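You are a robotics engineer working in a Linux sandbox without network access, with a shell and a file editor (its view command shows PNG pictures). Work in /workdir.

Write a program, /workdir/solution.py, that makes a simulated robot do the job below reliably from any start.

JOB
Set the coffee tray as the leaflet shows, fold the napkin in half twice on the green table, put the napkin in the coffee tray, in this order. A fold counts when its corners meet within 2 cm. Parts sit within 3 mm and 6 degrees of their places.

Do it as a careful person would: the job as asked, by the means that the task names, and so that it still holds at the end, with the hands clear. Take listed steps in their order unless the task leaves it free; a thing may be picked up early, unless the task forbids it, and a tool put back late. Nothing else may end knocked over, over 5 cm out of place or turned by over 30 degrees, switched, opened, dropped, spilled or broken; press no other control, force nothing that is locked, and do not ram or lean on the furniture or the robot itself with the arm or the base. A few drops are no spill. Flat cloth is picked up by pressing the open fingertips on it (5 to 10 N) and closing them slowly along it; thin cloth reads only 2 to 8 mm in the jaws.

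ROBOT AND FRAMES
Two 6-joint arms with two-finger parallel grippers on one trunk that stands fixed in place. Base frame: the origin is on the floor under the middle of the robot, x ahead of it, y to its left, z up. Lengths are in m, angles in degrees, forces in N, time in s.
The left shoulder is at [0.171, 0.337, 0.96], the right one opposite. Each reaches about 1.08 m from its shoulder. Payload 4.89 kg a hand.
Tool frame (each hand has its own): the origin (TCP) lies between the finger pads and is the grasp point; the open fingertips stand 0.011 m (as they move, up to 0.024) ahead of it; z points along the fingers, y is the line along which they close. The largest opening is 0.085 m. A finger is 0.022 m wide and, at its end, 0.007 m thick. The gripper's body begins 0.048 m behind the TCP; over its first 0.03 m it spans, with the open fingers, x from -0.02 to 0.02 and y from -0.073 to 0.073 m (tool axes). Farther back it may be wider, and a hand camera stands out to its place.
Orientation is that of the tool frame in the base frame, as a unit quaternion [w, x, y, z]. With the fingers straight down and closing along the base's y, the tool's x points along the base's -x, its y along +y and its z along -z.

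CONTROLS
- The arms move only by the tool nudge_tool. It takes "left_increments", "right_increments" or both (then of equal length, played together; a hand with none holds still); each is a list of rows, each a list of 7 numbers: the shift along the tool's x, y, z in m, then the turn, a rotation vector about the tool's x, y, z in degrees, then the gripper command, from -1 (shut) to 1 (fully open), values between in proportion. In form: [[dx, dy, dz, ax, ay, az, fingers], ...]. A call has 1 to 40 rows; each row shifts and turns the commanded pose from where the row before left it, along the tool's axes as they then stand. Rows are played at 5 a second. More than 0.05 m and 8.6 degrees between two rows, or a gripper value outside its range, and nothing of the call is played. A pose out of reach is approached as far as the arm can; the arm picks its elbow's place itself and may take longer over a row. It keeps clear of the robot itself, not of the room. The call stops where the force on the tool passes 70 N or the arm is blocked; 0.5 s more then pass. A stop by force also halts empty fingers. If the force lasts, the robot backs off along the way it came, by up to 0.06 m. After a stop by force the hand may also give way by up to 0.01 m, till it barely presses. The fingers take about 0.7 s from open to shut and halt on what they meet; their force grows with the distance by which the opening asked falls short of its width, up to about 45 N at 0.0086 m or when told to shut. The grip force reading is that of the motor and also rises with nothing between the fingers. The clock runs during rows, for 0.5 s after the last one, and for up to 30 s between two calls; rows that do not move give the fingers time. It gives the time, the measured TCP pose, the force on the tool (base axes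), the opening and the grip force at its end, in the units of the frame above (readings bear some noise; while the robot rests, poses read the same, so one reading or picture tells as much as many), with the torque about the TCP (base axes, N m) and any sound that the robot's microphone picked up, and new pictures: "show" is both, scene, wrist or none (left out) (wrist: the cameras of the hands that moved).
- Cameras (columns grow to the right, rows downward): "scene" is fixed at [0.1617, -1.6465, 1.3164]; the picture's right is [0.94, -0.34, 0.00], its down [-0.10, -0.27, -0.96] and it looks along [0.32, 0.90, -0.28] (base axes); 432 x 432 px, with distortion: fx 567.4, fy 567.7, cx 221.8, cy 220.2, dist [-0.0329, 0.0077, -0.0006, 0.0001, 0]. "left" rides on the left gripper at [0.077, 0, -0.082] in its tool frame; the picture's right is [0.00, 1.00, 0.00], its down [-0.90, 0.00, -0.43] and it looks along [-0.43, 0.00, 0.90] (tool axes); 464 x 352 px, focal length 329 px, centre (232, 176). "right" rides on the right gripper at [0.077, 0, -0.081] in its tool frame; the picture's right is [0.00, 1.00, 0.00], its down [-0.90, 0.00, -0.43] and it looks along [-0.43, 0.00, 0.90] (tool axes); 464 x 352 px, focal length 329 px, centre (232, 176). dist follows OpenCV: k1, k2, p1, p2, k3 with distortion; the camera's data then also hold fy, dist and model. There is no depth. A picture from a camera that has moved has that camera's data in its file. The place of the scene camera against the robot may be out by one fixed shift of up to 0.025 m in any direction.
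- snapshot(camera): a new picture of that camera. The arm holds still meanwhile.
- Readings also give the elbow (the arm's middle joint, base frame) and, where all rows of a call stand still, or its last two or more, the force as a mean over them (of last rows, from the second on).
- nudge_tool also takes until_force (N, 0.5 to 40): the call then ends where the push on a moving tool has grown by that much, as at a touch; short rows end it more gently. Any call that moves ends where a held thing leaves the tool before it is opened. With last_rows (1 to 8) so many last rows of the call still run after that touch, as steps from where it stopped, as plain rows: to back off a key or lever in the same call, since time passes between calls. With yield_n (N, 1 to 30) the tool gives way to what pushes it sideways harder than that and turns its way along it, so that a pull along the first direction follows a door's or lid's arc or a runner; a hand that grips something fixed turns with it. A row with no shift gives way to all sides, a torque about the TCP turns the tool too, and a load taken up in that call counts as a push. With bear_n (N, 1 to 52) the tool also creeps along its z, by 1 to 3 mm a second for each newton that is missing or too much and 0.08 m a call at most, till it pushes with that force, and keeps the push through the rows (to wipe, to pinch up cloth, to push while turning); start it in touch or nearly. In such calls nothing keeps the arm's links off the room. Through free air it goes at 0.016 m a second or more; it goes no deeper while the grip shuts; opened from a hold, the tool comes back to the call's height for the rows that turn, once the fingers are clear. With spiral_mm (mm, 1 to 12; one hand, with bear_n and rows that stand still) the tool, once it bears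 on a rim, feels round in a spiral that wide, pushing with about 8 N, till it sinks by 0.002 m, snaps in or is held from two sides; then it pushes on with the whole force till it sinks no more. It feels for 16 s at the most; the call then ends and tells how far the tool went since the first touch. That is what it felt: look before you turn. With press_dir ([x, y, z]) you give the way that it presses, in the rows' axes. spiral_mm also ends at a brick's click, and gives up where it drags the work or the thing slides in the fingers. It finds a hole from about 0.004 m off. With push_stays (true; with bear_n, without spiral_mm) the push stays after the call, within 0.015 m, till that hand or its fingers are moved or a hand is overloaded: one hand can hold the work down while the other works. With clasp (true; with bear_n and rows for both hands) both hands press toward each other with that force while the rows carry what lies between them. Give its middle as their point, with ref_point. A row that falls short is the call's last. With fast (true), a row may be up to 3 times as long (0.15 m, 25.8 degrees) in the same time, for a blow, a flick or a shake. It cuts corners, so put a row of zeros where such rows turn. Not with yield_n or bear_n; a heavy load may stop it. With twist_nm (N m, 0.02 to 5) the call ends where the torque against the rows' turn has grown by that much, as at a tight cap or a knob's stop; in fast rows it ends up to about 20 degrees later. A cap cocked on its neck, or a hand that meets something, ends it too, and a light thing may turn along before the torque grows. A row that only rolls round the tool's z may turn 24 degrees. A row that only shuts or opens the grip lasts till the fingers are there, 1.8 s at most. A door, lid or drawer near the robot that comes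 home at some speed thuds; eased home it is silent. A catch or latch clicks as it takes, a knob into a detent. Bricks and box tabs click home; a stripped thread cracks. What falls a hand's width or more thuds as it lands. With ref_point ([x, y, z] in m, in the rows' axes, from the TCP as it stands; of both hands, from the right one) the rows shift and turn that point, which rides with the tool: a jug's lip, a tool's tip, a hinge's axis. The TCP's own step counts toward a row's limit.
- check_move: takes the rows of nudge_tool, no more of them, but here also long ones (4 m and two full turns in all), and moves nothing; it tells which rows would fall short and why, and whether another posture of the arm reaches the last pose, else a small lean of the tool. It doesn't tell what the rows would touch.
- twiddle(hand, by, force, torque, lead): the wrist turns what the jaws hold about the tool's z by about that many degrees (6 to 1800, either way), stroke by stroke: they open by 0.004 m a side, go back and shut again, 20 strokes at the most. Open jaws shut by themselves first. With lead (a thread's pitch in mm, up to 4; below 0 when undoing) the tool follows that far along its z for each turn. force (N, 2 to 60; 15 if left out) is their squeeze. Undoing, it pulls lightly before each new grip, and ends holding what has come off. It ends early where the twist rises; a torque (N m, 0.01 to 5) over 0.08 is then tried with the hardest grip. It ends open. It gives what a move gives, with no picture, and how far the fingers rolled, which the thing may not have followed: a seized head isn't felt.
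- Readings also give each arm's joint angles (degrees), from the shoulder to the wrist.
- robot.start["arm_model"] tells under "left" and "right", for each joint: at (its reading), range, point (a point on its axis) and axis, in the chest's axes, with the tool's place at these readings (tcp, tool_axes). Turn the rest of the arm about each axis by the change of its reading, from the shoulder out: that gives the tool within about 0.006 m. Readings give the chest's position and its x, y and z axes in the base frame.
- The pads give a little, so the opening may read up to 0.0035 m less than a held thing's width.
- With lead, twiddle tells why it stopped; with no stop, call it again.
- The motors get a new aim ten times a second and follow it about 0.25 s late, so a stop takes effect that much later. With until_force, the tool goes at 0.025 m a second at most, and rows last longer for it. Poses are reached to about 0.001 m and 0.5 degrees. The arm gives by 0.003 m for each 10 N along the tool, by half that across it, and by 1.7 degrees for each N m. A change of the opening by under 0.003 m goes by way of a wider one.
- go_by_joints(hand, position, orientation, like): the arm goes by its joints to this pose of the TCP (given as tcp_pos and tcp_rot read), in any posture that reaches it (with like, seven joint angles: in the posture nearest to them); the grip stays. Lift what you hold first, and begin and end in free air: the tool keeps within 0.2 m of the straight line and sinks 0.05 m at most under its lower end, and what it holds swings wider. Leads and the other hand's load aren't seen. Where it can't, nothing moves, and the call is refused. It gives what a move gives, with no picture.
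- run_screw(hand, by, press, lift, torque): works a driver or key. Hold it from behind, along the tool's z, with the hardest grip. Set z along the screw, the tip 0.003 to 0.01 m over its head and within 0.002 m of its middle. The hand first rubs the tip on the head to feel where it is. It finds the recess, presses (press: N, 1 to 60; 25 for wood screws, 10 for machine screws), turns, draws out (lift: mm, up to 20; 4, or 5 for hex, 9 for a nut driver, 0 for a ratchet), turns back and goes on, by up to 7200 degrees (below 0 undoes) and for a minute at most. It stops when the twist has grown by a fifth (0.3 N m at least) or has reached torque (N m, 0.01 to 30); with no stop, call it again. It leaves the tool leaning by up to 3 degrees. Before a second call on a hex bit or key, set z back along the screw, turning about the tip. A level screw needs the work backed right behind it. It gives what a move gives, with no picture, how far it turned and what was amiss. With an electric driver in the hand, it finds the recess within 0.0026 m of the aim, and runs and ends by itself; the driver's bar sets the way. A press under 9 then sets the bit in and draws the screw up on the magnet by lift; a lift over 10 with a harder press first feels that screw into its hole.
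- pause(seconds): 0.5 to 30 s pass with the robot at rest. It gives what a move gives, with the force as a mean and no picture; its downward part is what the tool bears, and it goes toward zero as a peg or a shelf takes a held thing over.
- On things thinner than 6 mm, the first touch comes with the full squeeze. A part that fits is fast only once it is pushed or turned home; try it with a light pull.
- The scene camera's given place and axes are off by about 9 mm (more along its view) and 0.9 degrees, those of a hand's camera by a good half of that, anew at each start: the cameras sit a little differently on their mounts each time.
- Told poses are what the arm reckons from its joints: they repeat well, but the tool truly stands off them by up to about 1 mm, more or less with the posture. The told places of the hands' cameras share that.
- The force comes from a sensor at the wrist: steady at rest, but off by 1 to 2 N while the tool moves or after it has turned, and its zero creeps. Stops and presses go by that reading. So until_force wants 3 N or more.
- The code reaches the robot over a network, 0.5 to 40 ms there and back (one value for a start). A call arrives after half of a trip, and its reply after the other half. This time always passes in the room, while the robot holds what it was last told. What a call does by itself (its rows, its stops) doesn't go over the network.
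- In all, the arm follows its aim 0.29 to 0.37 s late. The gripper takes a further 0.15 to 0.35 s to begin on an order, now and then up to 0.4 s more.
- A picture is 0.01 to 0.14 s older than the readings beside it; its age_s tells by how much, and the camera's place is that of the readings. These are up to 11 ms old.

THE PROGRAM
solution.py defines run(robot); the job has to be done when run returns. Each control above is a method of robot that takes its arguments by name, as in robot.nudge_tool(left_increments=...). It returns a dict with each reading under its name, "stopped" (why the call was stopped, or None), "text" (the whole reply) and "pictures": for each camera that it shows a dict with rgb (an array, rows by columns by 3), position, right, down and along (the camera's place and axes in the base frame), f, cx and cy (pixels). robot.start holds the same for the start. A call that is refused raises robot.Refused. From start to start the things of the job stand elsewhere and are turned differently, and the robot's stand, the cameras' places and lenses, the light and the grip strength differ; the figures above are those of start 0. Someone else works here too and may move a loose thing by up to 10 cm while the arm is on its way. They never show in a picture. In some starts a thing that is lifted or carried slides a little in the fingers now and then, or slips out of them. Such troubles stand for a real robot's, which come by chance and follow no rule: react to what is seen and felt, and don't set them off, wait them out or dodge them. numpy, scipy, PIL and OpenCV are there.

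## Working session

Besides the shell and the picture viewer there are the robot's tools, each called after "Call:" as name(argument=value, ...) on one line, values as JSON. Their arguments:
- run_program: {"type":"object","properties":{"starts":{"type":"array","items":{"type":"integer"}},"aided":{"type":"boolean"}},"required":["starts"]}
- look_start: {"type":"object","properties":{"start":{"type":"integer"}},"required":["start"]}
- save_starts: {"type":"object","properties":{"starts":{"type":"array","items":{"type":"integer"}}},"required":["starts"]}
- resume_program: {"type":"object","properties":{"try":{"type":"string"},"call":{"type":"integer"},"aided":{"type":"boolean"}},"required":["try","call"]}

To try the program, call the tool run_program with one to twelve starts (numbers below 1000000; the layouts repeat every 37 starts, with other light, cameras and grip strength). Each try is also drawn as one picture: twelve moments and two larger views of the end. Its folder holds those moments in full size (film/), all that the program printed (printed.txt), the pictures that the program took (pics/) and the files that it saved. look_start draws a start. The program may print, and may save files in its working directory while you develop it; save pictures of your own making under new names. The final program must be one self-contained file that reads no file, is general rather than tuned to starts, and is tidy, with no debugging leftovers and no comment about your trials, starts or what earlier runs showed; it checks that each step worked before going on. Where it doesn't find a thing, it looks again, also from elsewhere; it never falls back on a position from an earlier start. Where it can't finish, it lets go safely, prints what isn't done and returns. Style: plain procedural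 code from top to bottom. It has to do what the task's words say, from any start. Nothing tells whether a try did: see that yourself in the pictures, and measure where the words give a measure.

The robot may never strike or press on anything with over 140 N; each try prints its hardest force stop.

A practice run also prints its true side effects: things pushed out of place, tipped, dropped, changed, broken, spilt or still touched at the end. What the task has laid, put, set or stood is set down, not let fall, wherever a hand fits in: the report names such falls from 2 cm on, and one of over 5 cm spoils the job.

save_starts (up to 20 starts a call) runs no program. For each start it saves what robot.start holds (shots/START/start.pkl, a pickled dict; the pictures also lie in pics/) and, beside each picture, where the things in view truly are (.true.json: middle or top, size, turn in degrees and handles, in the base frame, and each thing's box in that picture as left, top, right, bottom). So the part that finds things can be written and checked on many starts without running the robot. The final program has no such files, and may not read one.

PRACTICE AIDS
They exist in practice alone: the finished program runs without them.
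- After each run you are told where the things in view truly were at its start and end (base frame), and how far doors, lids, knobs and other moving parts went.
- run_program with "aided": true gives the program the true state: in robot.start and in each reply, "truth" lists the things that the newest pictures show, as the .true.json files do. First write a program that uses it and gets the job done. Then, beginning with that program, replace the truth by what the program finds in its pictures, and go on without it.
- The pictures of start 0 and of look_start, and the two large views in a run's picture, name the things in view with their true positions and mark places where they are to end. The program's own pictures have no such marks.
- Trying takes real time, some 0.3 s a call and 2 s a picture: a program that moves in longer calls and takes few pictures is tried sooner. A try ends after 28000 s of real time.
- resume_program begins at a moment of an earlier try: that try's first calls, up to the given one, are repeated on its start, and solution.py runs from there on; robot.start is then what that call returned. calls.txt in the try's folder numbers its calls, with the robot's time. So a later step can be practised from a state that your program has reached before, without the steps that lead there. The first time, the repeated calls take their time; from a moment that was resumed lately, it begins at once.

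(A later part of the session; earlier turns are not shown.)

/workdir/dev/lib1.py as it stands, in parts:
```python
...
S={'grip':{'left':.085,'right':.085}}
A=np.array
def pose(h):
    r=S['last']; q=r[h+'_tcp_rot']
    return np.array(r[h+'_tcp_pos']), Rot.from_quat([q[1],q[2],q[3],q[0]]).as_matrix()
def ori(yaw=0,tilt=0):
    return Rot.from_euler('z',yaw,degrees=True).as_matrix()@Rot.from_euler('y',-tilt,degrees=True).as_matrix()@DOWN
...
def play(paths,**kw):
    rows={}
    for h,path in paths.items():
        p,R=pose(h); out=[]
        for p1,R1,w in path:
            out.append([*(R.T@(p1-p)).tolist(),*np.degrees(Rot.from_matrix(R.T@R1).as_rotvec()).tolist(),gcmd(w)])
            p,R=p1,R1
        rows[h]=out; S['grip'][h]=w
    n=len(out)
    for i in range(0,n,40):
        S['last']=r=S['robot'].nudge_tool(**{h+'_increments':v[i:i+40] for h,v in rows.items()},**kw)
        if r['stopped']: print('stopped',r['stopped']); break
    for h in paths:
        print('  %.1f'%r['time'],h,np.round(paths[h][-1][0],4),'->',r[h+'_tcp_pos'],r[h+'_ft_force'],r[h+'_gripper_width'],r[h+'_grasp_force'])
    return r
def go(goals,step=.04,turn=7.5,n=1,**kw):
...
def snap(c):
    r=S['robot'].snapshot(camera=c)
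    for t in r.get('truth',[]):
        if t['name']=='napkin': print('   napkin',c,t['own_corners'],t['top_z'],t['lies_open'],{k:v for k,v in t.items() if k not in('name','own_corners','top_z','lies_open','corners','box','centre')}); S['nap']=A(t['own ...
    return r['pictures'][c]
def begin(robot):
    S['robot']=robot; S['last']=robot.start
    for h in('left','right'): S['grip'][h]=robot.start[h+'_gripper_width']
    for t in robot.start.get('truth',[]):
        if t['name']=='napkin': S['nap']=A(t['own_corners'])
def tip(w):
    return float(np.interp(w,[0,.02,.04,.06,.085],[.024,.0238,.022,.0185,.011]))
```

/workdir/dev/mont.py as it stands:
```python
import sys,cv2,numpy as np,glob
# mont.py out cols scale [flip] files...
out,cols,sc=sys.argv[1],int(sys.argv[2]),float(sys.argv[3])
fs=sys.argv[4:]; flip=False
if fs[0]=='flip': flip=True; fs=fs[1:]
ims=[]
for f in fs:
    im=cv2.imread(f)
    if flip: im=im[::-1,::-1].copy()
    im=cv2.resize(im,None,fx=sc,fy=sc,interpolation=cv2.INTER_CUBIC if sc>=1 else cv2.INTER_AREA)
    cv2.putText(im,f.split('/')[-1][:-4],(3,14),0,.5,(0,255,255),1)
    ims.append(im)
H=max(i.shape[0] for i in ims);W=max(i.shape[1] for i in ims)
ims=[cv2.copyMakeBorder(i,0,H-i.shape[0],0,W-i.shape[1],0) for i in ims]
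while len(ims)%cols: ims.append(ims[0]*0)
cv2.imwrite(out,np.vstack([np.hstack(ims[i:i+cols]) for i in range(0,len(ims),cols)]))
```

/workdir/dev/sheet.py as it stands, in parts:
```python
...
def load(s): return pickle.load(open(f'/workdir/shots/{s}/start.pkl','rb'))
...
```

Call:
run_program(starts=[6], aided=true)

```text
start 6: the program ran to its end; ended at 69 s after 50 calls; force stops 0; side effects: none; picture: runs/005_start6/film.png
truly, at the start (base frame, m): coffee beaker middle [0.766, 0.453, 0.768], turned -93.0 degrees; coffee beaker middle [0.768, 0.21, 0.768], turned 80.0 degrees; coffee beaker middle [0.66, 0.215, 0.768], turned -172.0 degrees; sugar pot middle [0.944, 0.26, 0.763], turned -73.0 degrees; sugar pot lid middle [0.642, 0.415, 0.755], turned 172.0 degrees; milk carafe middle [0.821, 0.334, 0.783], turned 144.0 degrees; napkin middle [0.758, -0.018, 0.74], its own corners [[0.598, 0.136, 0.741], [0.604, -0.167, 0.741], [0.908, -0.166, 0.741], [0.902, 0.137, 0.741]], 100% lying open; green table top [0.935, -0.02, 0.74], turned -90.0 degrees; coffee tray top [0.791, -0.361, 0.746], turned -90.0 degrees; coffee tray middle [0.76, -0.33, 0.749], turned -90.0 degrees
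truly, at the end (base frame, m): coffee beaker middle [0.766, 0.453, 0.768], turned -93.0 degrees; coffee beaker middle [0.768, 0.21, 0.768], turned 80.0 degrees; coffee beaker middle [0.66, 0.215, 0.768], turned -172.0 degrees; sugar pot middle [0.944, 0.26, 0.763], turned -73.0 degrees; sugar pot lid middle [0.642, 0.415, 0.755], turned 172.0 degrees; milk carafe middle [0.821, 0.334, 0.783], turned 144.0 degrees; napkin middle [0.769, -0.02, 0.741], its own corners [[0.612, 0.135, 0.741], [0.619, -0.168, 0.741], [0.911, -0.161, 0.741], [0.906, 0.128, 0.741]], 100% lying open; green table top [0.935, -0.02, 0.74], turned -90.0 degrees; coffee tray top [0.791, -0.361, 0.746], turned -90.0 degrees; coffee tray middle [0.76, -0.33, 0.749], turned -90.0 degrees
[0.612, 0.135, 0.741], [0.619, -0.168, 0.741], [0.911, -0.161, 0.741], [0.906, 0.128, 0.741]] 0.748 1.0 {}
   napkin scene [[0.612, 0.135, 0.741], [0.619, -0.168, 0.741], [0.911, -0.161, 0.741], [0.906, 0.128, 0.741]] 0.748 1.0 {}
  60.0 left [0.7477 0.1104 0.8904] -> [0.7489, 0.1113, 0.8908] [0.4, 0.5, 0.1] 0.0 27.6
  60.0 right [ 0.7535 -0.1409  0.8905] -> [0.7532, -0.1416, 0.891] [-0.1, 0.0, 0.6] 0.0 26.9
   napkin left [[0.612, 0.135, 0.741], [0.619, -0.168, 0.741], [0.911, -0.161, 0.741], [0.906, 0.128, 0.741]] 0.748 1.0 {}
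   napkin scene [[0.612, 0.135, 0.741], [0.619, -0.168, 0.741], [0.911, -0.161, 0.741], [0.906, 0.128, 0.741]] 0.748 1.0 {}
  62.2 left [0.6473 0.11   0.8578] -> [0.6467, 0.1094, 0.8576] [0.4, 0.7, 0.4] 0.0 27.5
  62.2 right [ 0.6531 -0.1413  0.8579] -> [0.6534, -0.1404, 0.8582] [0.2, 0.1, 0.5] 0.0 27.5
   napkin left [[0.612, 0.135, 0.741], [0.619, -0.168, 0.741], [0.911, -0.161, 0.741], [0.906, 0.128, 0.741]] 0.748 1.0 {}
   napkin scene [[0.612, 0.135, 0.741], [0.619, -0.168, 0.741], [0.911, -0.161, 0.741], [0.906, 0.128, 0.741]] 0.748 1.0 {}
  64.5 left [0.6057 0.1099 0.7754] -> [0.6059, 0.1108, 0.7754] [0.0, 0.3, 0.4] 0.0 27.4
  64.5 right [ 0.6115 -0.1414  0.7755] -> [0.6113, -0.1414, 0.7754] [0.4, 0.1, 0.5] 0.0 27.5
   napkin left [[0.612, 0.135, 0.741], [0.619, -0.168, 0.741], [0.911, -0.161, 0.741], [0.906, 0.128, 0.741]] 0.748 1.0 {}
   napkin scene [[0.612, 0.135, 0.741], [0.619, -0.168, 0.741], [0.911, -0.161, 0.741], [0.906, 0.128, 0.741]] 0.748 1.0 {}
  67.8 left [0.6059 0.1108 0.7754] -> [0.6058, 0.1108, 0.7755] [-0.4, -0.1, 0.4] 0.04 0.2
  67.8 right [ 0.6113 -0.1414  0.7754] -> [0.6114, -0.1414, 0.7754] [-0.3, 0.0, 0.6] 0.04 0.1
   napkin left [[0.612, 0.135, 0.741], [0.619, -0.168, 0.741], [0.911, -0.161, 0.741], [0.906, 0.128, 0.741]] 0.748 1.0 {}
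   napkin scene [[0.612, 0.135, 0.741], [0.619, -0.168, 0.741], [0.911, -0.161, 0.741], [0.906, 0.128, 0.741]] 0.748 1.0 {}
  69.1 left [0.6058 0.1108 0.8955] -> [0.6061, 0.1111, 0.8953] [-0.2, 0.4, 1.0] 0.04 0.0
  69.1 right [ 0.6114 -0.1414  0.8954] -> [0.6111, -0.1415, 0.8953] [-0.3, 0.7, 0.6] 0.04 0.1
   napkin left [[0.612, 0.135, 0.741], [0.619, -0.168, 0.741], [0.911, -0.161, 0.741], [0.906, 0.128, 0.741]] 0.748 1.0 {}
   napkin right [[0.612, 0.135, 0.741], [0.619, -0.168, 0.741], [0.911, -0.161, 0.741], [0.906, 0.128, 0.741]] 0.748 1.0 {}
   napkin scene [[0.612, 0.135, 0.741], [0.619, -0.168, 0.741], [0.911, -0.161, 0.741], [0.906, 0.128, 0.741]] 0.748 1.0 {}
```

```bash
cd /workdir; cut -c1-220 runs/005_start6/printed.txt | head -95 | grep -v -e joint -e elbow -e chest -e moment; python3 dev/mont.py dev/m.png 4 .9 $(ls runs/005_start6/pics/*.png | grep -v 000_ | head -8)
```

```text
  2.3 left [0.66 0.52 0.85] -> [0.66, 0.5203, 0.8495] [0.3, 0.3, 0.4] 0.0851 0.1
  3.9 left [0.66  0.52  0.772] -> [0.6605, 0.5205, 0.7716] [0.1, 0.3, -0.2] 0.0851 0.1
stopped stopped in row 13 (left hand): the force on the tool changed by as much as was asked; the commanded pose now lies on the row's line, as far along as the tool got
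  7.0 left [0.66 0.52 0.74] -> [0.6602, 0.5204, 0.7509] [0.2, 0.0, 1.2] 0.0851 0.2
time: 7.0
left_tcp_pos: [0.6602, 0.5204, 0.7509]
left_tcp_rot: [0.0, 0.0, 1.0, 0.0]
left_ft_force: [0.2, 0.0, 1.2]
left_gripper_width: 0.0851
left_grasp_force: 0.2
right_tcp_pos: [0.542, -0.1447, 1.0492]
right_tcp_rot: [0.001, 0.001, 1.0, 0.0]
right_ft_force: [-0.2, 0.4, 0.5]
right_gripper_width: 0.0851
right_grasp_force: 0.0
stopped in row 13 (left hand): the force on the tool changed by as much as was asked; the commanded pose now lies on the row's line, as far along as the tool got
0.085 [0.6602, 0.5205, 0.7509] [0.1, 0.2, 0.4]
0.085 [0.6602, 0.5205, 0.7509] [0.0, 0.2, 0.5]
  10.8 left [0.66  0.52  0.772] -> [0.6602, 0.5199, 0.7714] [0.0, 0.2, 0.0] 0.0607 0.1
stopped stopped in row 9 (left hand): the force on the tool changed by as much as was asked; the commanded pose now lies on the row's line, as far along as the tool got
  13.1 left [0.66 0.52 0.74] -> [0.6603, 0.5199, 0.7586] [-0.6, 0.2, 1.2] 0.0607 0.1
0.06 [0.6603, 0.5199, 0.7586] [-0.4, 0.3, 0.9]
0.06 [0.6603, 0.5199, 0.7586] [-0.3, 0.3, 0.9]
  16.8 left [0.66  0.52  0.772] -> [0.659, 0.5197, 0.7721] [-0.3, 0.7, 0.3] 0.0405 0.1
stopped stopped in row 8 (left hand): the force on the tool changed by as much as was asked; the commanded pose now lies on the row's line, as far along as the tool got
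  18.8 left [0.66 0.52 0.74] -> [0.6599, 0.5197, 0.7622] [0.5, -0.6, 1.2] 0.0405 0.0
0.04 [0.6599, 0.5197, 0.7622] [0.5, -0.9, 0.9]
0.04 [0.6599, 0.5197, 0.7622] [0.3, -0.7, 0.9]
  22.5 left [0.66  0.52  0.772] -> [0.6601, 0.52, 0.7722] [-0.2, -0.2, -0.3] 0.02 0.1
stopped stopped in row 7 (left hand): the force on the tool changed by as much as was asked; the commanded pose now lies on the row's line, as far along as the tool got
  24.4 left [0.66 0.52 0.74] -> [0.6603, 0.52, 0.7641] [-0.1, -0.4, 0.6] 0.02 0.0
0.02 [0.6603, 0.52, 0.7641] [-0.1, -0.5, 0.0]
0.02 [0.6603, 0.52, 0.7641] [-0.1, -0.3, 0.4]
  28.1 left [0.66  0.52  0.772] -> [0.6596, 0.5197, 0.7719] [0.4, -0.3, -0.5] 0.0 27.9
stopped stopped in row 6 (left hand): the force on the tool changed by as much as was asked; the commanded pose now lies on the row's line, as far along as the tool got
  29.9 left [0.66 0.52 0.74] -> [0.6594, 0.5199, 0.7638] [-0.3, 0.2, 1.4] 0.0 27.2
0 [0.6594, 0.5199, 0.7638] [-0.2, 0.7, 1.0]
0 [0.6594, 0.5199, 0.7638] [0.1, 0.6, 0.7]
  33.5 left [0.66 0.52 0.9 ] -> [0.6601, 0.5196, 0.9005] [0.3, -0.3, 0.8] 0.0851 0.1
  36.6 left [0.889 0.112 0.891] -> [0.8892, 0.1116, 0.891] [-0.5, 0.2, 1.1] 0.04 0.1
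  36.6 right [ 0.895 -0.141  0.891] -> [0.8948, -0.1407, 0.8913] [-0.4, 0.4, 0.6] 0.04 0.0
  38.0 left [0.889 0.112 0.771] -> [0.8892, 0.1114, 0.7713] [0.0, 0.3, 0.8] 0.04 0.2
  38.0 right [ 0.895 -0.141  0.771] -> [0.8949, -0.1408, 0.7708] [0.1, 0.3, 1.2] 0.04 0.0
   napkin left [[0.598, 0.136, 0.741], [0.604, -0.167, 0.741], [0.908, -0.166, 0.741], [0.902, 0.137, 0.741]] 0.743 1.0 {}
   napkin scene [[0.598, 0.136, 0.741], [0.604, -0.167, 0.741], [0.908, -0.166, 0.741], [0.902, 0.137, 0.741]] 0.743 1.0 {}
  40.3 left [0.8892 0.1114 0.7713] -> [0.8891, 0.1115, 0.7634] [-2.0, 0.6, 7.3] 0.0405 0.3
  40.3 right [ 0.8949 -0.1408  0.7708] -> [0.896, -0.1406, 0.7638] [-1.6, -0.7, 8.3] 0.0405 1.2
time: 40.3
left_tcp_pos: [0.8891, 0.1115, 0.7634]
left_tcp_rot: [0.004, 0.003, 1.0, -0.002]
left_ft_force: [-2.0, 0.6, 7.3]
left_mean force: [-1.11, 0.2, 4.28]
left_gripper_width: 0.0405
left_grasp_force: 0.3
right_tcp_pos: [0.896, -0.1406, 0.7638]
right_tcp_rot: [0.001, 0.0, 1.0, 0.0]
right_ft_force: [-1.6, -0.7, 8.3]
right_mean force: [-1.01, 0.1, 4.08]
right_gripper_width: 0.0405
right_grasp_force: 1.2
  55.4 left [0.8891 0.1115 0.7634] -> [0.8897, 0.1109, 0.7654] [1.0, 0.7, 7.2] 0.0011 0.1
  55.4 right [ 0.896  -0.1406  0.7638] -> [0.8955, -0.1404, 0.7655] [-0.4, 0.2, 5.5] 0.0011 0.1
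time: 55.4
left_tcp_pos: [0.8897, 0.1109, 0.7654]
left_tcp_rot: [0.004, 0.003, 1.0, -0.003]
left_ft_force: [1.0, 0.7, 7.2]
left_mean force: [-0.07, 0.49, 7.07]
left_gripper_width: 0.0011
left_grasp_force: 0.1
right_tcp_pos: [0.8955, -0.1404, 0.7655]
right_tcp_rot: [0.001, 0.0, 1.0, 0.003]
right_ft_force: [-0.4, 0.2, 5.5]
right_mean force: [-0.43, 0.28, 7.12]
```

View /workdir/dev/m.png

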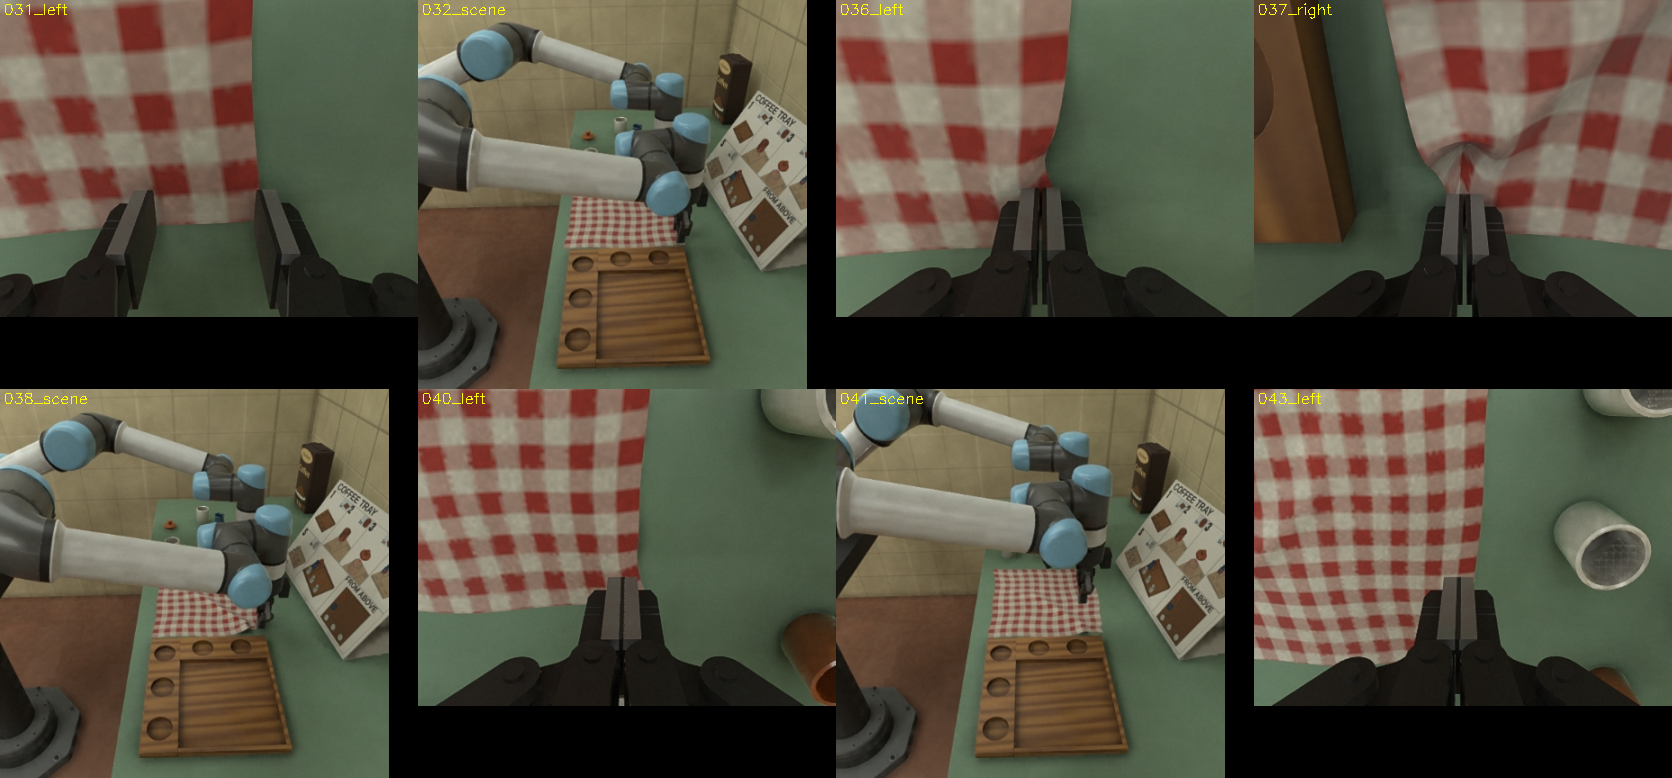

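```bash
cd /workdir; python3 - <<'E'
import pickle
print({tuple(pickle.load(open(f'/workdir/shots/{s}/start.pkl','rb'))['right_tcp_pos'][:2]):s for s in range(37)},file=open('/workdir/dev/ids.txt','w'))
E
cat >> dev/lib1.py <<E
IDS=$(cat dev/ids.txt)
def start_id(robot):
    p=A(robot.start['right_tcp_pos'][:2]); return IDS[min(IDS,key=lambda k:np.linalg.norm(A(k)-p))]
E
sed -i 's/\[.024,.0238,.022,.0185,.011\]/[.024,.024,.0222,.0187,.011]/' dev/lib1.py
cat dev/lib1.py > solution.py; cat >> solution.py <<'E'
def pinch(h,p,R,w,f=7,n=6):
    go({h:([p[0],p[1],.83],R,w)})
    go({h:([p[0],p[1],.744+tip(w)],R,w)})
    go({h:(None,None,w)},n=5,bear_n=f)
    q,Q=pose(h)
    play({h:[(q,Q,w*(1-(i+1)/n)) for i in range(n)]+[(q,Q,0)]*3},bear_n=f)
    snap(h)
    go({h:(pose(h)[0]+[0,0,.04],None,0)},step=.01)
    print('RESULT',h,w,f,n,S['last'][h+'_gripper_width'])
    snap(h)
    go({h:(pose(h)[0]-[0,0,.035],None,0)},step=.01)
    go({h:(None,None,w)})
    go({h:(pose(h)[0]+[0,0,.12],None,w)})
def run(robot):
    begin(robot)
    NL,NR,FR,FL=S['nap']
    s=start_id(robot)
    if s==6:
        pinch('right',FR+[-.015,.04,0],ori(),.06)
        pinch('left',FL+[-.03,-.05,0],ori(),.085)
        pinch('right',NR+[.04,.04,0],ori(90),.06,n=2)
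    else:
        pinch('right',FR+[-.015,.03,0],ori(),.04)
        pinch('left',FL+[-.02,-.02,0],ori(90),.06)
        pinch('right',NR+[.03,.03,0],ori(45),.05,f=10)
E
```

```text
(no output)
```

Call:
run_program(starts=[6,11], aided=true)

```text
start 6: the program ran to its end; ended at 48 s after 30 calls; force stops 0; side effects: none; picture: runs/006_start6/film.png
truly, at the start (base frame, m): coffee beaker middle [0.766, 0.453, 0.768], turned -93.0 degrees; coffee beaker middle [0.768, 0.21, 0.768], turned 80.0 degrees; coffee beaker middle [0.66, 0.215, 0.768], turned -172.0 degrees; sugar pot middle [0.944, 0.26, 0.763], turned -73.0 degrees; sugar pot lid middle [0.642, 0.415, 0.755], turned 172.0 degrees; milk carafe middle [0.821, 0.334, 0.783], turned 144.0 degrees; napkin middle [0.758, -0.018, 0.74], its own corners [[0.598, 0.136, 0.741], [0.604, -0.167, 0.741], [0.908, -0.166, 0.741], [0.902, 0.137, 0.741]], 100% lying open; green table top [0.935, -0.02, 0.74], turned -90.0 degrees; coffee tray top [0.791, -0.361, 0.746], turned -90.0 degrees; coffee tray middle [0.76, -0.33, 0.749], turned -90.0 degrees
truly, at the end (base frame, m): coffee beaker middle [0.766, 0.453, 0.768], turned -93.0 degrees; coffee beaker middle [0.768, 0.21, 0.768], turned 80.0 degrees; coffee beaker middle [0.66, 0.215, 0.768], turned -172.0 degrees; sugar pot middle [0.944, 0.26, 0.763], turned -73.0 degrees; sugar pot lid middle [0.642, 0.415, 0.755], turned 172.0 degrees; milk carafe middle [0.821, 0.334, 0.783], turned 144.0 degrees; napkin middle [0.78, -0.015, 0.741], its own corners [[0.63, 0.145, 0.741], [0.627, -0.157, 0.741], [0.927, -0.154, 0.746], [0.927, 0.117, 0.741]], 99% lying open; green table top [0.935, -0.02, 0.74], turned -90.0 degrees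; coffee tray top [0.791, -0.361, 0.746], turned -90.0 degrees; coffee tray middle [0.76, -0.33, 0.749], turned -90.0 degrees; leaflet middle [1.13, -0.038, 0.873], turned -81.0 degrees
741], [0.624, -0.175, 0.741], [0.915, -0.126, 0.77], [0.92, 0.11, 0.741]] 0.794 0.97 {}
  14.3 right [ 0.8934 -0.1263  0.7668] -> [0.8933, -0.1261, 0.7673] [-0.2, -0.1, 1.3] 0.002 33.8
  15.8 right [ 0.8933 -0.1261  0.7673] -> [0.8932, -0.1261, 0.7674] [-0.4, -0.2, 0.7] 0.0605 0.0
  17.0 right [ 0.8932 -0.1261  0.8874] -> [0.8935, -0.126, 0.8868] [0.1, 0.3, 0.6] 0.0605 0.0
  19.9 left [0.872 0.087 0.83 ] -> [0.8722, 0.0869, 0.8304] [0.1, -0.2, 0.3] 0.0851 0.1
  20.9 left [0.872 0.087 0.755] -> [0.8722, 0.087, 0.7547] [-0.1, 0.6, -0.3] 0.0851 0.0
  22.6 left [0.8722 0.087  0.7547] -> [0.8726, 0.086, 0.751] [-1.5, -0.1, 6.4] 0.0856 1.2
  27.4 left [0.8726 0.086  0.751 ] -> [0.8727, 0.0868, 0.765] [0.2, 0.5, 6.6] 0.002 33.7
   napkin left [[0.621, 0.139, 0.741], [0.645, -0.163, 0.741], [0.945, -0.128, 0.747], [0.901, 0.103, 0.743]] 0.774 0.93 {}
  29.1 left [0.8727 0.0868 0.805 ] -> [0.872, 0.0868, 0.8008] [0.0, 0.3, -0.5] 0.002 34.0
RESULT left 0.085 7 6 0.002
   napkin left [[0.629, 0.144, 0.741], [0.65, -0.159, 0.741], [0.949, -0.123, 0.747], [0.9, 0.103, 0.778]] 0.81 0.91 {}
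  30.5 left [0.872  0.0868 0.7658] -> [0.8717, 0.0867, 0.7659] [0.5, 0.8, 0.1] 0.002 33.6
  32.2 left [0.8717 0.0867 0.7659] -> [0.8719, 0.0875, 0.7659] [0.1, 0.7, 0.3] 0.0851 0.0
  33.4 left [0.8719 0.0875 0.8859] -> [0.8723, 0.0873, 0.8862] [0.1, 0.0, 0.0] 0.0851 0.1
  36.7 right [ 0.644 -0.127  0.83 ] -> [0.6437, -0.1283, 0.8302] [6.1, 4.0, 0.6] 0.0605 0.1
  37.7 right [ 0.644  -0.127   0.7627] -> [0.6439, -0.127, 0.7628] [5.7, 3.5, 1.0] 0.0605 0.0
  39.4 right [ 0.6439 -0.127   0.7628] -> [0.6449, -0.1269, 0.7593] [5.5, 3.2, 6.4] 0.0607 1.4
  41.8 right [ 0.6449 -0.1269  0.7593] -> [0.6446, -0.1271, 0.7653] [7.0, 3.1, 6.6] 0.0 27.8
   napkin right [[0.629, 0.143, 0.741], [0.635, -0.156, 0.741], [0.929, -0.152, 0.746], [0.927, 0.117, 0.741]] 0.756 0.98 {}
stopped stopped in row 3 (right hand): the held thing left the tool; the commanded pose is now the measured one
  42.9 right [ 0.6446 -0.1271  0.8053] -> [0.6439, -0.1271, 0.77] [5.8, 3.6, 0.7] 0.0 27.4
RESULT right 0.06 7 2 0.0
   napkin right [[0.63, 0.143, 0.741], [0.631, -0.156, 0.741], [0.929, -0.152, 0.746], [0.927, 0.117, 0.741]] 0.756 0.98 {}
  44.4 right [ 0.6439 -0.1271  0.735 ] -> [0.6461, -0.1265, 0.7649] [-6.4, 0.0, 68.3] 0.0 27.0
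  46.9 right [ 0.6461 -0.1265  0.7649] -> [0.6465, -0.1268, 0.7652] [5.8, 4.0, 0.4] 0.0605 0.0
  48.1 right [ 0.6465 -0.1268  0.8852] -> [0.6446, -0.1274, 0.8546] [5.6, 3.6, 0.2] 0.0605 0.1

start 11: the program ran to its end; ended at 55 s after 30 calls; force stops 0; side effects: none; picture: runs/006_start11/film.png
truly, at the start (base frame, m): coffee beaker middle [0.64, 0.257, 0.768], turned 98.0 degrees; coffee beaker middle [0.613, 0.377, 0.768], turned 143.0 degrees; coffee beaker middle [0.704, 0.511, 0.768], turned -69.0 degrees; sugar pot middle [0.798, 0.389, 0.763], turned -154.0 degrees; sugar pot lid middle [0.809, 0.523, 0.755], turned -113.0 degrees; milk carafe middle [0.743, 0.266, 0.783], turned 41.0 degrees; napkin middle [0.746, 0.03, 0.74], its own corners [[0.585, 0.182, 0.741], [0.594, -0.12, 0.741], [0.897, -0.116, 0.741], [0.888, 0.186, 0.741]], 100% lying open; green table top [0.935, 0.03, 0.74], turned -90.0 degrees; coffee tray top [0.791, -0.311, 0.746], turned -90.0 degrees; coffee tray middle [0.76, -0.28, 0.749], turned -90.0 degrees
truly, at the end (base frame, m): coffee beaker middle [0.64, 0.257, 0.768], turned 98.0 degrees; coffee beaker middle [0.613, 0.377, 0.768], turned 143.0 degrees; coffee beaker middle [0.704, 0.511, 0.768], turned -69.0 degrees; sugar pot middle [0.798, 0.389, 0.763], turned -154.0 degrees; sugar pot lid middle [0.809, 0.523, 0.755], turned -113.0 degrees; milk carafe middle [0.743, 0.266, 0.783], turned 41.0 degrees; napkin middle [0.752, 0.028, 0.742], its own corners [[0.616, 0.199, 0.741], [0.594, -0.096, 0.741], [0.868, -0.136, 0.741], [0.915, 0.156, 0.741]], 98% lying open; coffee tray middle [0.76, -0.28, 0.749], turned -90.0 degrees; leaflet middle [1.125, 0.105, 0.873], turned -89.0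 degrees
.3, -0.4] 0.0 18.7
RESULT right 0.04 7 6 0.0
   napkin right [[0.59, 0.18, 0.741], [0.601, -0.123, 0.741], [0.894, -0.115, 0.741], [0.894, 0.18, 0.741]] 0.745 1.0 {}
  11.3 right [ 0.8824 -0.087   0.7345] -> [0.8842, -0.0859, 0.7647] [-9.8, -2.9, 49.6] 0.0 18.6
  13.6 right [ 0.8842 -0.0859  0.7647] -> [0.8856, -0.0862, 0.7644] [0.2, 0.7, -0.3] 0.0401 0.1
  14.8 right [ 0.8856 -0.0862  0.8844] -> [0.8831, -0.086, 0.8557] [-0.1, -0.2, -1.1] 0.0401 0.0
  17.8 left [0.868 0.166 0.83 ] -> [0.8677, 0.1662, 0.8302] [-1.4, -2.7, -0.5] 0.0605 0.0
  18.9 left [0.868  0.166  0.7627] -> [0.8681, 0.1657, 0.7633] [-0.8, -2.4, -1.0] 0.0605 0.0
  21.1 left [0.8681 0.1657 0.7633] -> [0.8686, 0.1654, 0.7599] [-1.8, -2.4, 7.2] 0.0605 2.2
  29.9 left [0.8686 0.1654 0.7599] -> [0.8686, 0.1653, 0.7652] [-2.4, -2.5, 7.2] 0.0019 8.2
   napkin left [[0.629, 0.204, 0.741], [0.6, -0.098, 0.741], [0.9, -0.124, 0.741], [0.883, 0.174, 0.74]] 0.759 1.0 {}
  31.6 left [0.8686 0.1653 0.8052] -> [0.8685, 0.1651, 0.8006] [-0.8, -2.6, -1.6] 0.0019 8.3
RESULT left 0.06 7 6 0.0019
   napkin left [[0.63, 0.205, 0.741], [0.602, -0.096, 0.741], [0.902, -0.122, 0.741], [0.87, 0.168, 0.758]] 0.794 0.97 {}
  33.0 left [0.8685 0.1651 0.7656] -> [0.8687, 0.1652, 0.7661] [-0.5, -2.3, -1.4] 0.0019 8.8
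  34.4 left [0.8687 0.1652 0.7661] -> [0.8686, 0.1652, 0.7661] [-0.6, -2.1, -1.0] 0.0607 0.1
  35.6 left [0.8686 0.1652 0.8861] -> [0.8684, 0.1655, 0.8862] [-1.1, -2.3, -1.3] 0.0607 0.0
  38.3 right [ 0.624 -0.09   0.83 ] -> [0.6242, -0.0899, 0.8293] [1.1, 0.0, 0.4] 0.0499 0.0
  39.3 right [ 0.624  -0.09    0.7644] -> [0.6236, -0.0903, 0.7648] [1.2, -0.6, 0.6] 0.0499 0.0
  40.9 right [ 0.6236 -0.0903  0.7648] -> [0.624, -0.0895, 0.7614] [-0.7, -1.1, 10.5] 0.0511 1.6
  49.2 right [ 0.624  -0.0895  0.7614] -> [0.6244, -0.0891, 0.765] [0.6, 0.3, 8.9] 0.0029 2.0
   napkin right [[0.616, 0.19, 0.741], [0.607, -0.102, 0.74], [0.875, -0.136, 0.741], [0.917, 0.159, 0.741]] 0.765 0.96 {}
  50.8 right [ 0.6244 -0.0891  0.805 ] -> [0.6237, -0.0893, 0.8009] [0.2, -0.7, 0.3] 0.0017 23.0
RESULT right 0.05 10 6 0.0017
   napkin right [[0.614, 0.187, 0.741], [0.618, -0.095, 0.754], [0.868, -0.136, 0.741], [0.915, 0.156, 0.741]] 0.791 0.94 {}
  52.2 right [ 0.6237 -0.0893  0.7659] -> [0.6239, -0.0894, 0.766] [1.0, -0.3, 0.5] 0.0017 22.7
  53.9 right [ 0.6239 -0.0894  0.766 ] -> [0.6239, -0.0894, 0.766] [0.7, -0.6, 0.5] 0.0504 0.1
  55.1 right [ 0.6239 -0.0894  0.886 ] -> [0.6243, -0.09, 0.8863] [0.5, 0.2, 0.1] 0.0504 0.1
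```

```bash
cd /workdir; ls runs; for r in $(ls -d runs/* | tail -2); do grep -B4 -A1 RESULT $r/printed.txt | cut -c1-150; done; python3 dev/mont.py dev/m.png 4 .9 $(for r in $(ls -d runs/* | tail -2); do ls $r/pics/*.png | grep -v 000_; done)
```

```text
002_start1
004_start0
005_start6
006_start11
006_start6
  8.7 right [ 0.8826 -0.0867  0.7634] -> [0.8823, -0.0865, 0.7651] [0.3, 1.0, 6.0] 0.0 18.5
   napkin right [[0.59, 0.18, 0.741], [0.601, -0.123, 0.741], [0.895, -0.111, 0.741], [0.894, 0.18, 0.741]] 0.749 1.0 {}
stopped stopped in row 3 (right hand): the held thing left the tool; the commanded pose is now the measured one
  9.8 right [ 0.8823 -0.0865  0.8051] -> [0.8824, -0.087, 0.7695] [0.1, 0.3, -0.4] 0.0 18.7
RESULT right 0.04 7 6 0.0
   napkin right [[0.59, 0.18, 0.741], [0.601, -0.123, 0.741], [0.894, -0.115, 0.741], [0.894, 0.18, 0.741]] 0.745 1.0 {}
--
  21.1 left [0.8681 0.1657 0.7633] -> [0.8686, 0.1654, 0.7599] [-1.8, -2.4, 7.2] 0.0605 2.2
  29.9 left [0.8686 0.1654 0.7599] -> [0.8686, 0.1653, 0.7652] [-2.4, -2.5, 7.2] 0.0019 8.2
   napkin left [[0.629, 0.204, 0.741], [0.6, -0.098, 0.741], [0.9, -0.124, 0.741], [0.883, 0.174, 0.74]] 0.759 1.0 {}
  31.6 left [0.8686 0.1653 0.8052] -> [0.8685, 0.1651, 0.8006] [-0.8, -2.6, -1.6] 0.0019 8.3
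RESULT left 0.06 7 6 0.0019
   napkin left [[0.63, 0.205, 0.741], [0.602, -0.096, 0.741], [0.902, -0.122, 0.741], [0.87, 0.168, 0.758]] 0.794 0.97 {}
--
  40.9 right [ 0.6236 -0.0903  0.7648] -> [0.624, -0.0895, 0.7614] [-0.7, -1.1, 10.5] 0.0511 1.6
  49.2 right [ 0.624  -0.0895  0.7614] -> [0.6244, -0.0891, 0.765] [0.6, 0.3, 8.9] 0.0029 2.0
   napkin right [[0.616, 0.19, 0.741], [0.607, -0.102, 0.74], [0.875, -0.136, 0.741], [0.917, 0.159, 0.741]] 0.765 0.96 {}
  50.8 right [ 0.6244 -0.0891  0.805 ] -> [0.6237, -0.0893, 0.8009] [0.2, -0.7, 0.3] 0.0017 23.0
RESULT right 0.05 10 6 0.0017
   napkin right [[0.614, 0.187, 0.741], [0.618, -0.095, 0.754], [0.868, -0.136, 0.741], [0.915, 0.156, 0.741]] 0.791 0.94 {}
  6.7 right [ 0.8936 -0.1259  0.7632] -> [0.8937, -0.1255, 0.7601] [-1.9, -0.2, 7.2] 0.0607 0.9
  11.2 right [ 0.8937 -0.1255  0.7601] -> [0.8936, -0.1262, 0.7659] [-1.8, -0.5, 7.7] 0.002 33.9
   napkin right [[0.614, 0.129, 0.741], [0.622, -0.174, 0.741], [0.918, -0.127, 0.74], [0.918, 0.114, 0.741]] 0.758 0.99 {}
  12.8 right [ 0.8936 -0.1262  0.8059] -> [0.8934, -0.1263, 0.8018] [-0.5, 0.2, -0.4] 0.002 34.1
RESULT right 0.06 7 6 0.002
   napkin right [[0.617, 0.129, 0.741], [0.624, -0.175, 0.741], [0.915, -0.126, 0.77], [0.92, 0.11, 0.741]] 0.794 0.97 {}
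--
  22.6 left [0.8722 0.087  0.7547] -> [0.8726, 0.086, 0.751] [-1.5, -0.1, 6.4] 0.0856 1.2
  27.4 left [0.8726 0.086  0.751 ] -> [0.8727, 0.0868, 0.765] [0.2, 0.5, 6.6] 0.002 33.7
   napkin left [[0.621, 0.139, 0.741], [0.645, -0.163, 0.741], [0.945, -0.128, 0.747], [0.901, 0.103, 0.743]] 0.774 0.93 {}
  29.1 left [0.8727 0.0868 0.805 ] -> [0.872, 0.0868, 0.8008] [0.0, 0.3, -0.5] 0.002 34.0
RESULT left 0.085 7 6 0.002
   napkin left [[0.629, 0.144, 0.741], [0.65, -0.159, 0.741], [0.949, -0.123, 0.747], [0.9, 0.103, 0.778]] 0.81 0.91 {}
--
  41.8 right [ 0.6449 -0.1269  0.7593] -> [0.6446, -0.1271, 0.7653] [7.0, 3.1, 6.6] 0.0 27.8
   napkin right [[0.629, 0.143, 0.741], [0.635, -0.156, 0.741], [0.929, -0.152, 0.746], [0.927, 0.117, 0.741]] 0.756 0.98 {}
stopped stopped in row 3 (right hand): the held thing left the tool; the commanded pose is now the measured one
  42.9 right [ 0.6446 -0.1271  0.8053] -> [0.6439, -0.1271, 0.77] [5.8, 3.6, 0.7] 0.0 27.4
RESULT right 0.06 7 2 0.0
   napkin right [[0.63, 0.143, 0.741], [0.631, -0.156, 0.741], [0.929, -0.152, 0.746], [0.927, 0.117, 0.741]] 0.756 0.98 {}
```

View /workdir/dev/m.png

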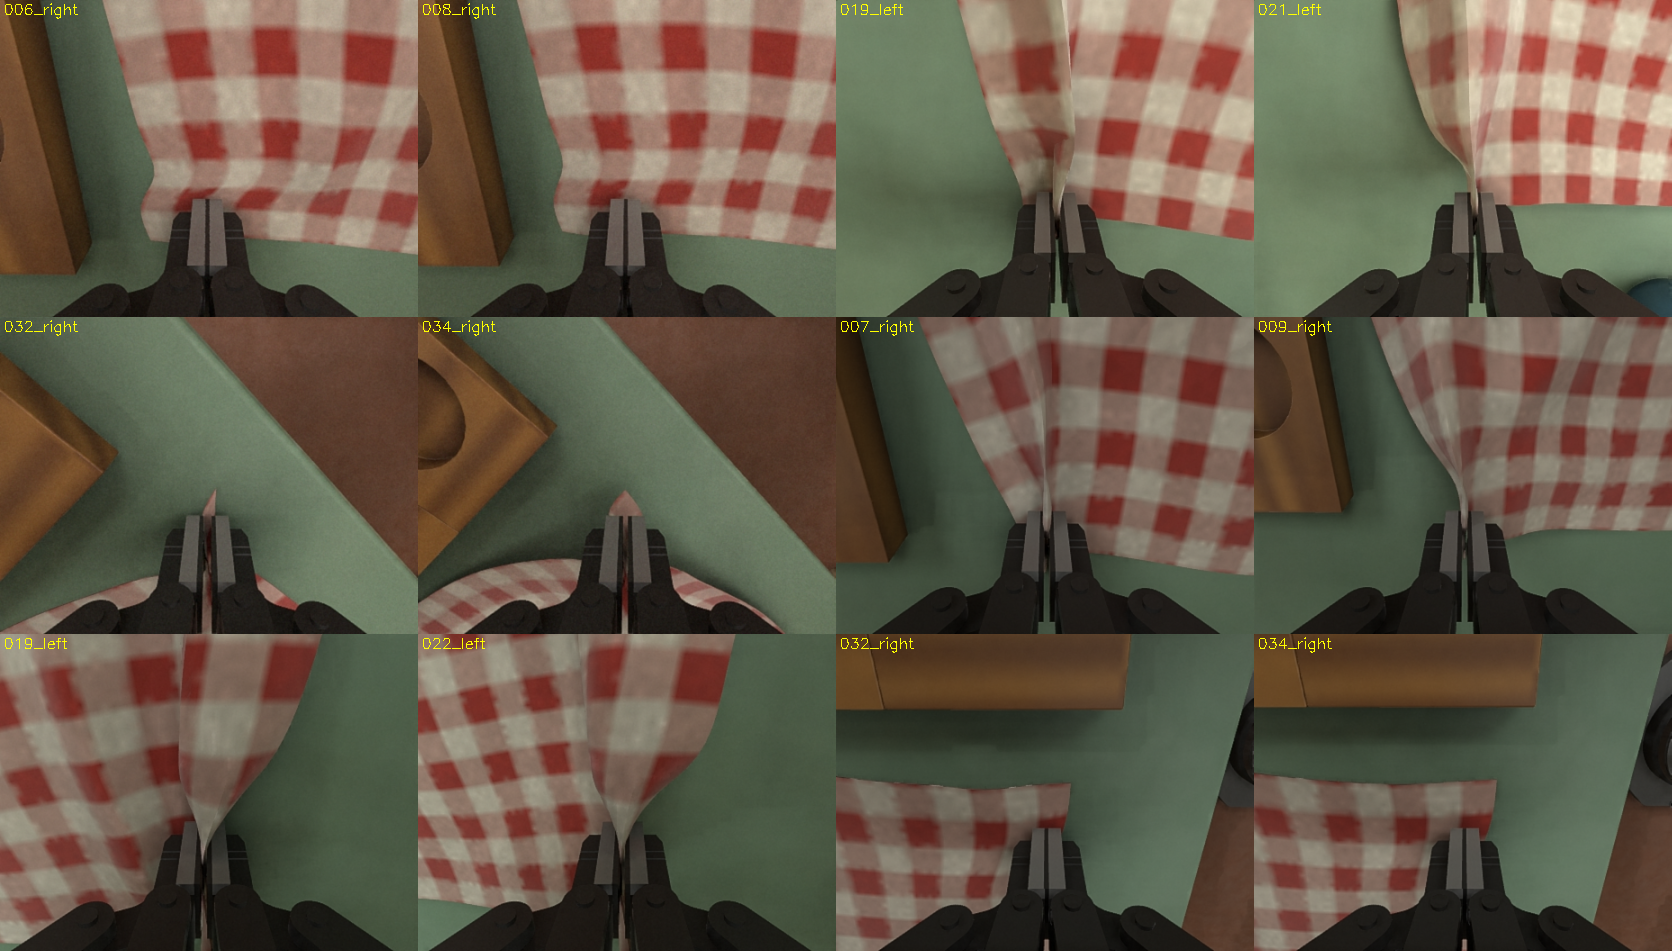

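```bash
cd /workdir; ls -l --time-style=full-iso runs/006_*/printed.txt runs/006_*/pics/000_scene.png | cut -c30-; python3 - <<'E'
s=open('/workdir/dev/lib1.py').read()
s=s.replace("A=np.array\n","A=np.array\nLOG=open('log.txt','w')\ndef log(*a): print(*a,file=LOG,flush=True)\n",1)
s=s.replace("print('stopped'","log('stopped'").replace("print('  %.1f'","log('  %.1f'").replace("print('   napkin'","log('   napkin'")
s+='''
def tool(P,R,w):
    """TCP such that the lowest line of the fingertips is at P."""
    s=np.sign(R[2,0]) if abs(R[2,0])>.05 else 0
    return P-R[:,2]*tip(w)+s*.011*R[:,0]
def pinch(spec,f=7,dw=.004):
    # spec: hand -> (P final point on the table, R, w, sweep direction (3d, from moving to still finger) or None)
    def at(h,w,z):
        P,R,w0,d=spec[h]; P=A([P[0],P[1],z])
        return tool(P-(0 if d is None else A(d)*w/2),R,w)
    go({h:(at(h,v[2],.82),v[1],v[2]) for h,v in spec.items()})
    go({h:(at(h,v[2],.745),v[1],v[2]) for h,v in spec.items()})
    go({h:(None,None,None) for h in spec},n=5,bear_n=f)
    n=int(max(v[2] for v in spec.values())/dw)
    paths={}
    for h,(P,R,w0,d) in spec.items():
        q,Q=pose(h); d=np.zeros(3) if d is None else A(d)
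        paths[h]=[(q+d*w0/2*min(1,(i+1)/n),Q,w0*max(0,1-(i+1)/n)) for i in range(n+3)]
    return play(paths,bear_n=f)
'''
open('/workdir/dev/lib1.py','w').write(s)
E
cat dev/lib1.py > solution.py; cat >> solution.py <<'E'
def Ry(t): return Rot.from_euler('y',-t,degrees=True).as_matrix()
def run(robot):
    begin(robot)
    NL,NR,FR,FL=S['nap']
    s=start_id(robot)
    u=(FL+FR-NL-NR); u/=np.linalg.norm(u); v=A([-u[1],u[0],0]); yaw=np.degrees(np.arctan2(u[1],u[0]))
    M=(FL+FR)/2; N=(NL+NR)/2
    mode,endtilt={6:('two',0),12:('two',55),15:('perp',55),27:('par',55)}[s]
    if mode=='two':
        spec={'left':(FL-u*.012-v*.06,ori(yaw),.06,-v),'right':(FR-u*.012+v*.06,ori(yaw),.06,v)}; back=.012
    else:
        go({'left':([M[0]-.13,M[1]+.32,.98],ori(-90,25),.085)})
        if mode=='perp': spec={'right':(M-u*.05,ori(yaw+90),.06,-u)}; back=.05
        else: spec={'right':(M-u*.012,ori(yaw),.06,None)}; back=.012
    pinch(spec)
    snap('left');snap('scene')
    P0={h:v_[0] for h,v_ in spec.items()}
    d=-u*(.3-2*back+ (.0 if mode!='perp' else .03))
    def arc(h,t):
        R=Ry(endtilt*t/np.pi)@spec[h][1]
        return tool(P0[h]+d*(1-np.cos(t))/2+A([0,0,.115*np.sin(t)+.004+.016*t/np.pi]),R,0),R,0
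    for ts in np.split(np.linspace(0,np.pi,25)[1:],3):
        play({h:[arc(h,t) for t in ts] for h in spec})
        snap('left')
    snap('scene');snap('right')
    go({h:(None,None,.03) for h in spec},n=1)
    snap('left')
    go({h:(pose(h)[0]+[-.04,0,.04],None,None) for h in spec},step=.015)
    go({'right':([N[0]-.02,N[1],1.0],ori(),.085),**({'left':([.6,.4,1.0],ori(),.085)} if mode=='two' else {})})
    snap('right')
E
```

```text
48 1970-01-01 00:00:00.000000000 +0000 runs/006_start11/pics/000_scene.png
78 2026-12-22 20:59:36.597306061 +0000 runs/006_start11/printed.txt
95 1970-01-01 00:00:00.000000000 +0000 runs/006_start6/pics/000_scene.png
63 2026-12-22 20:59:18.915946063 +0000 runs/006_start6/printed.txt
```

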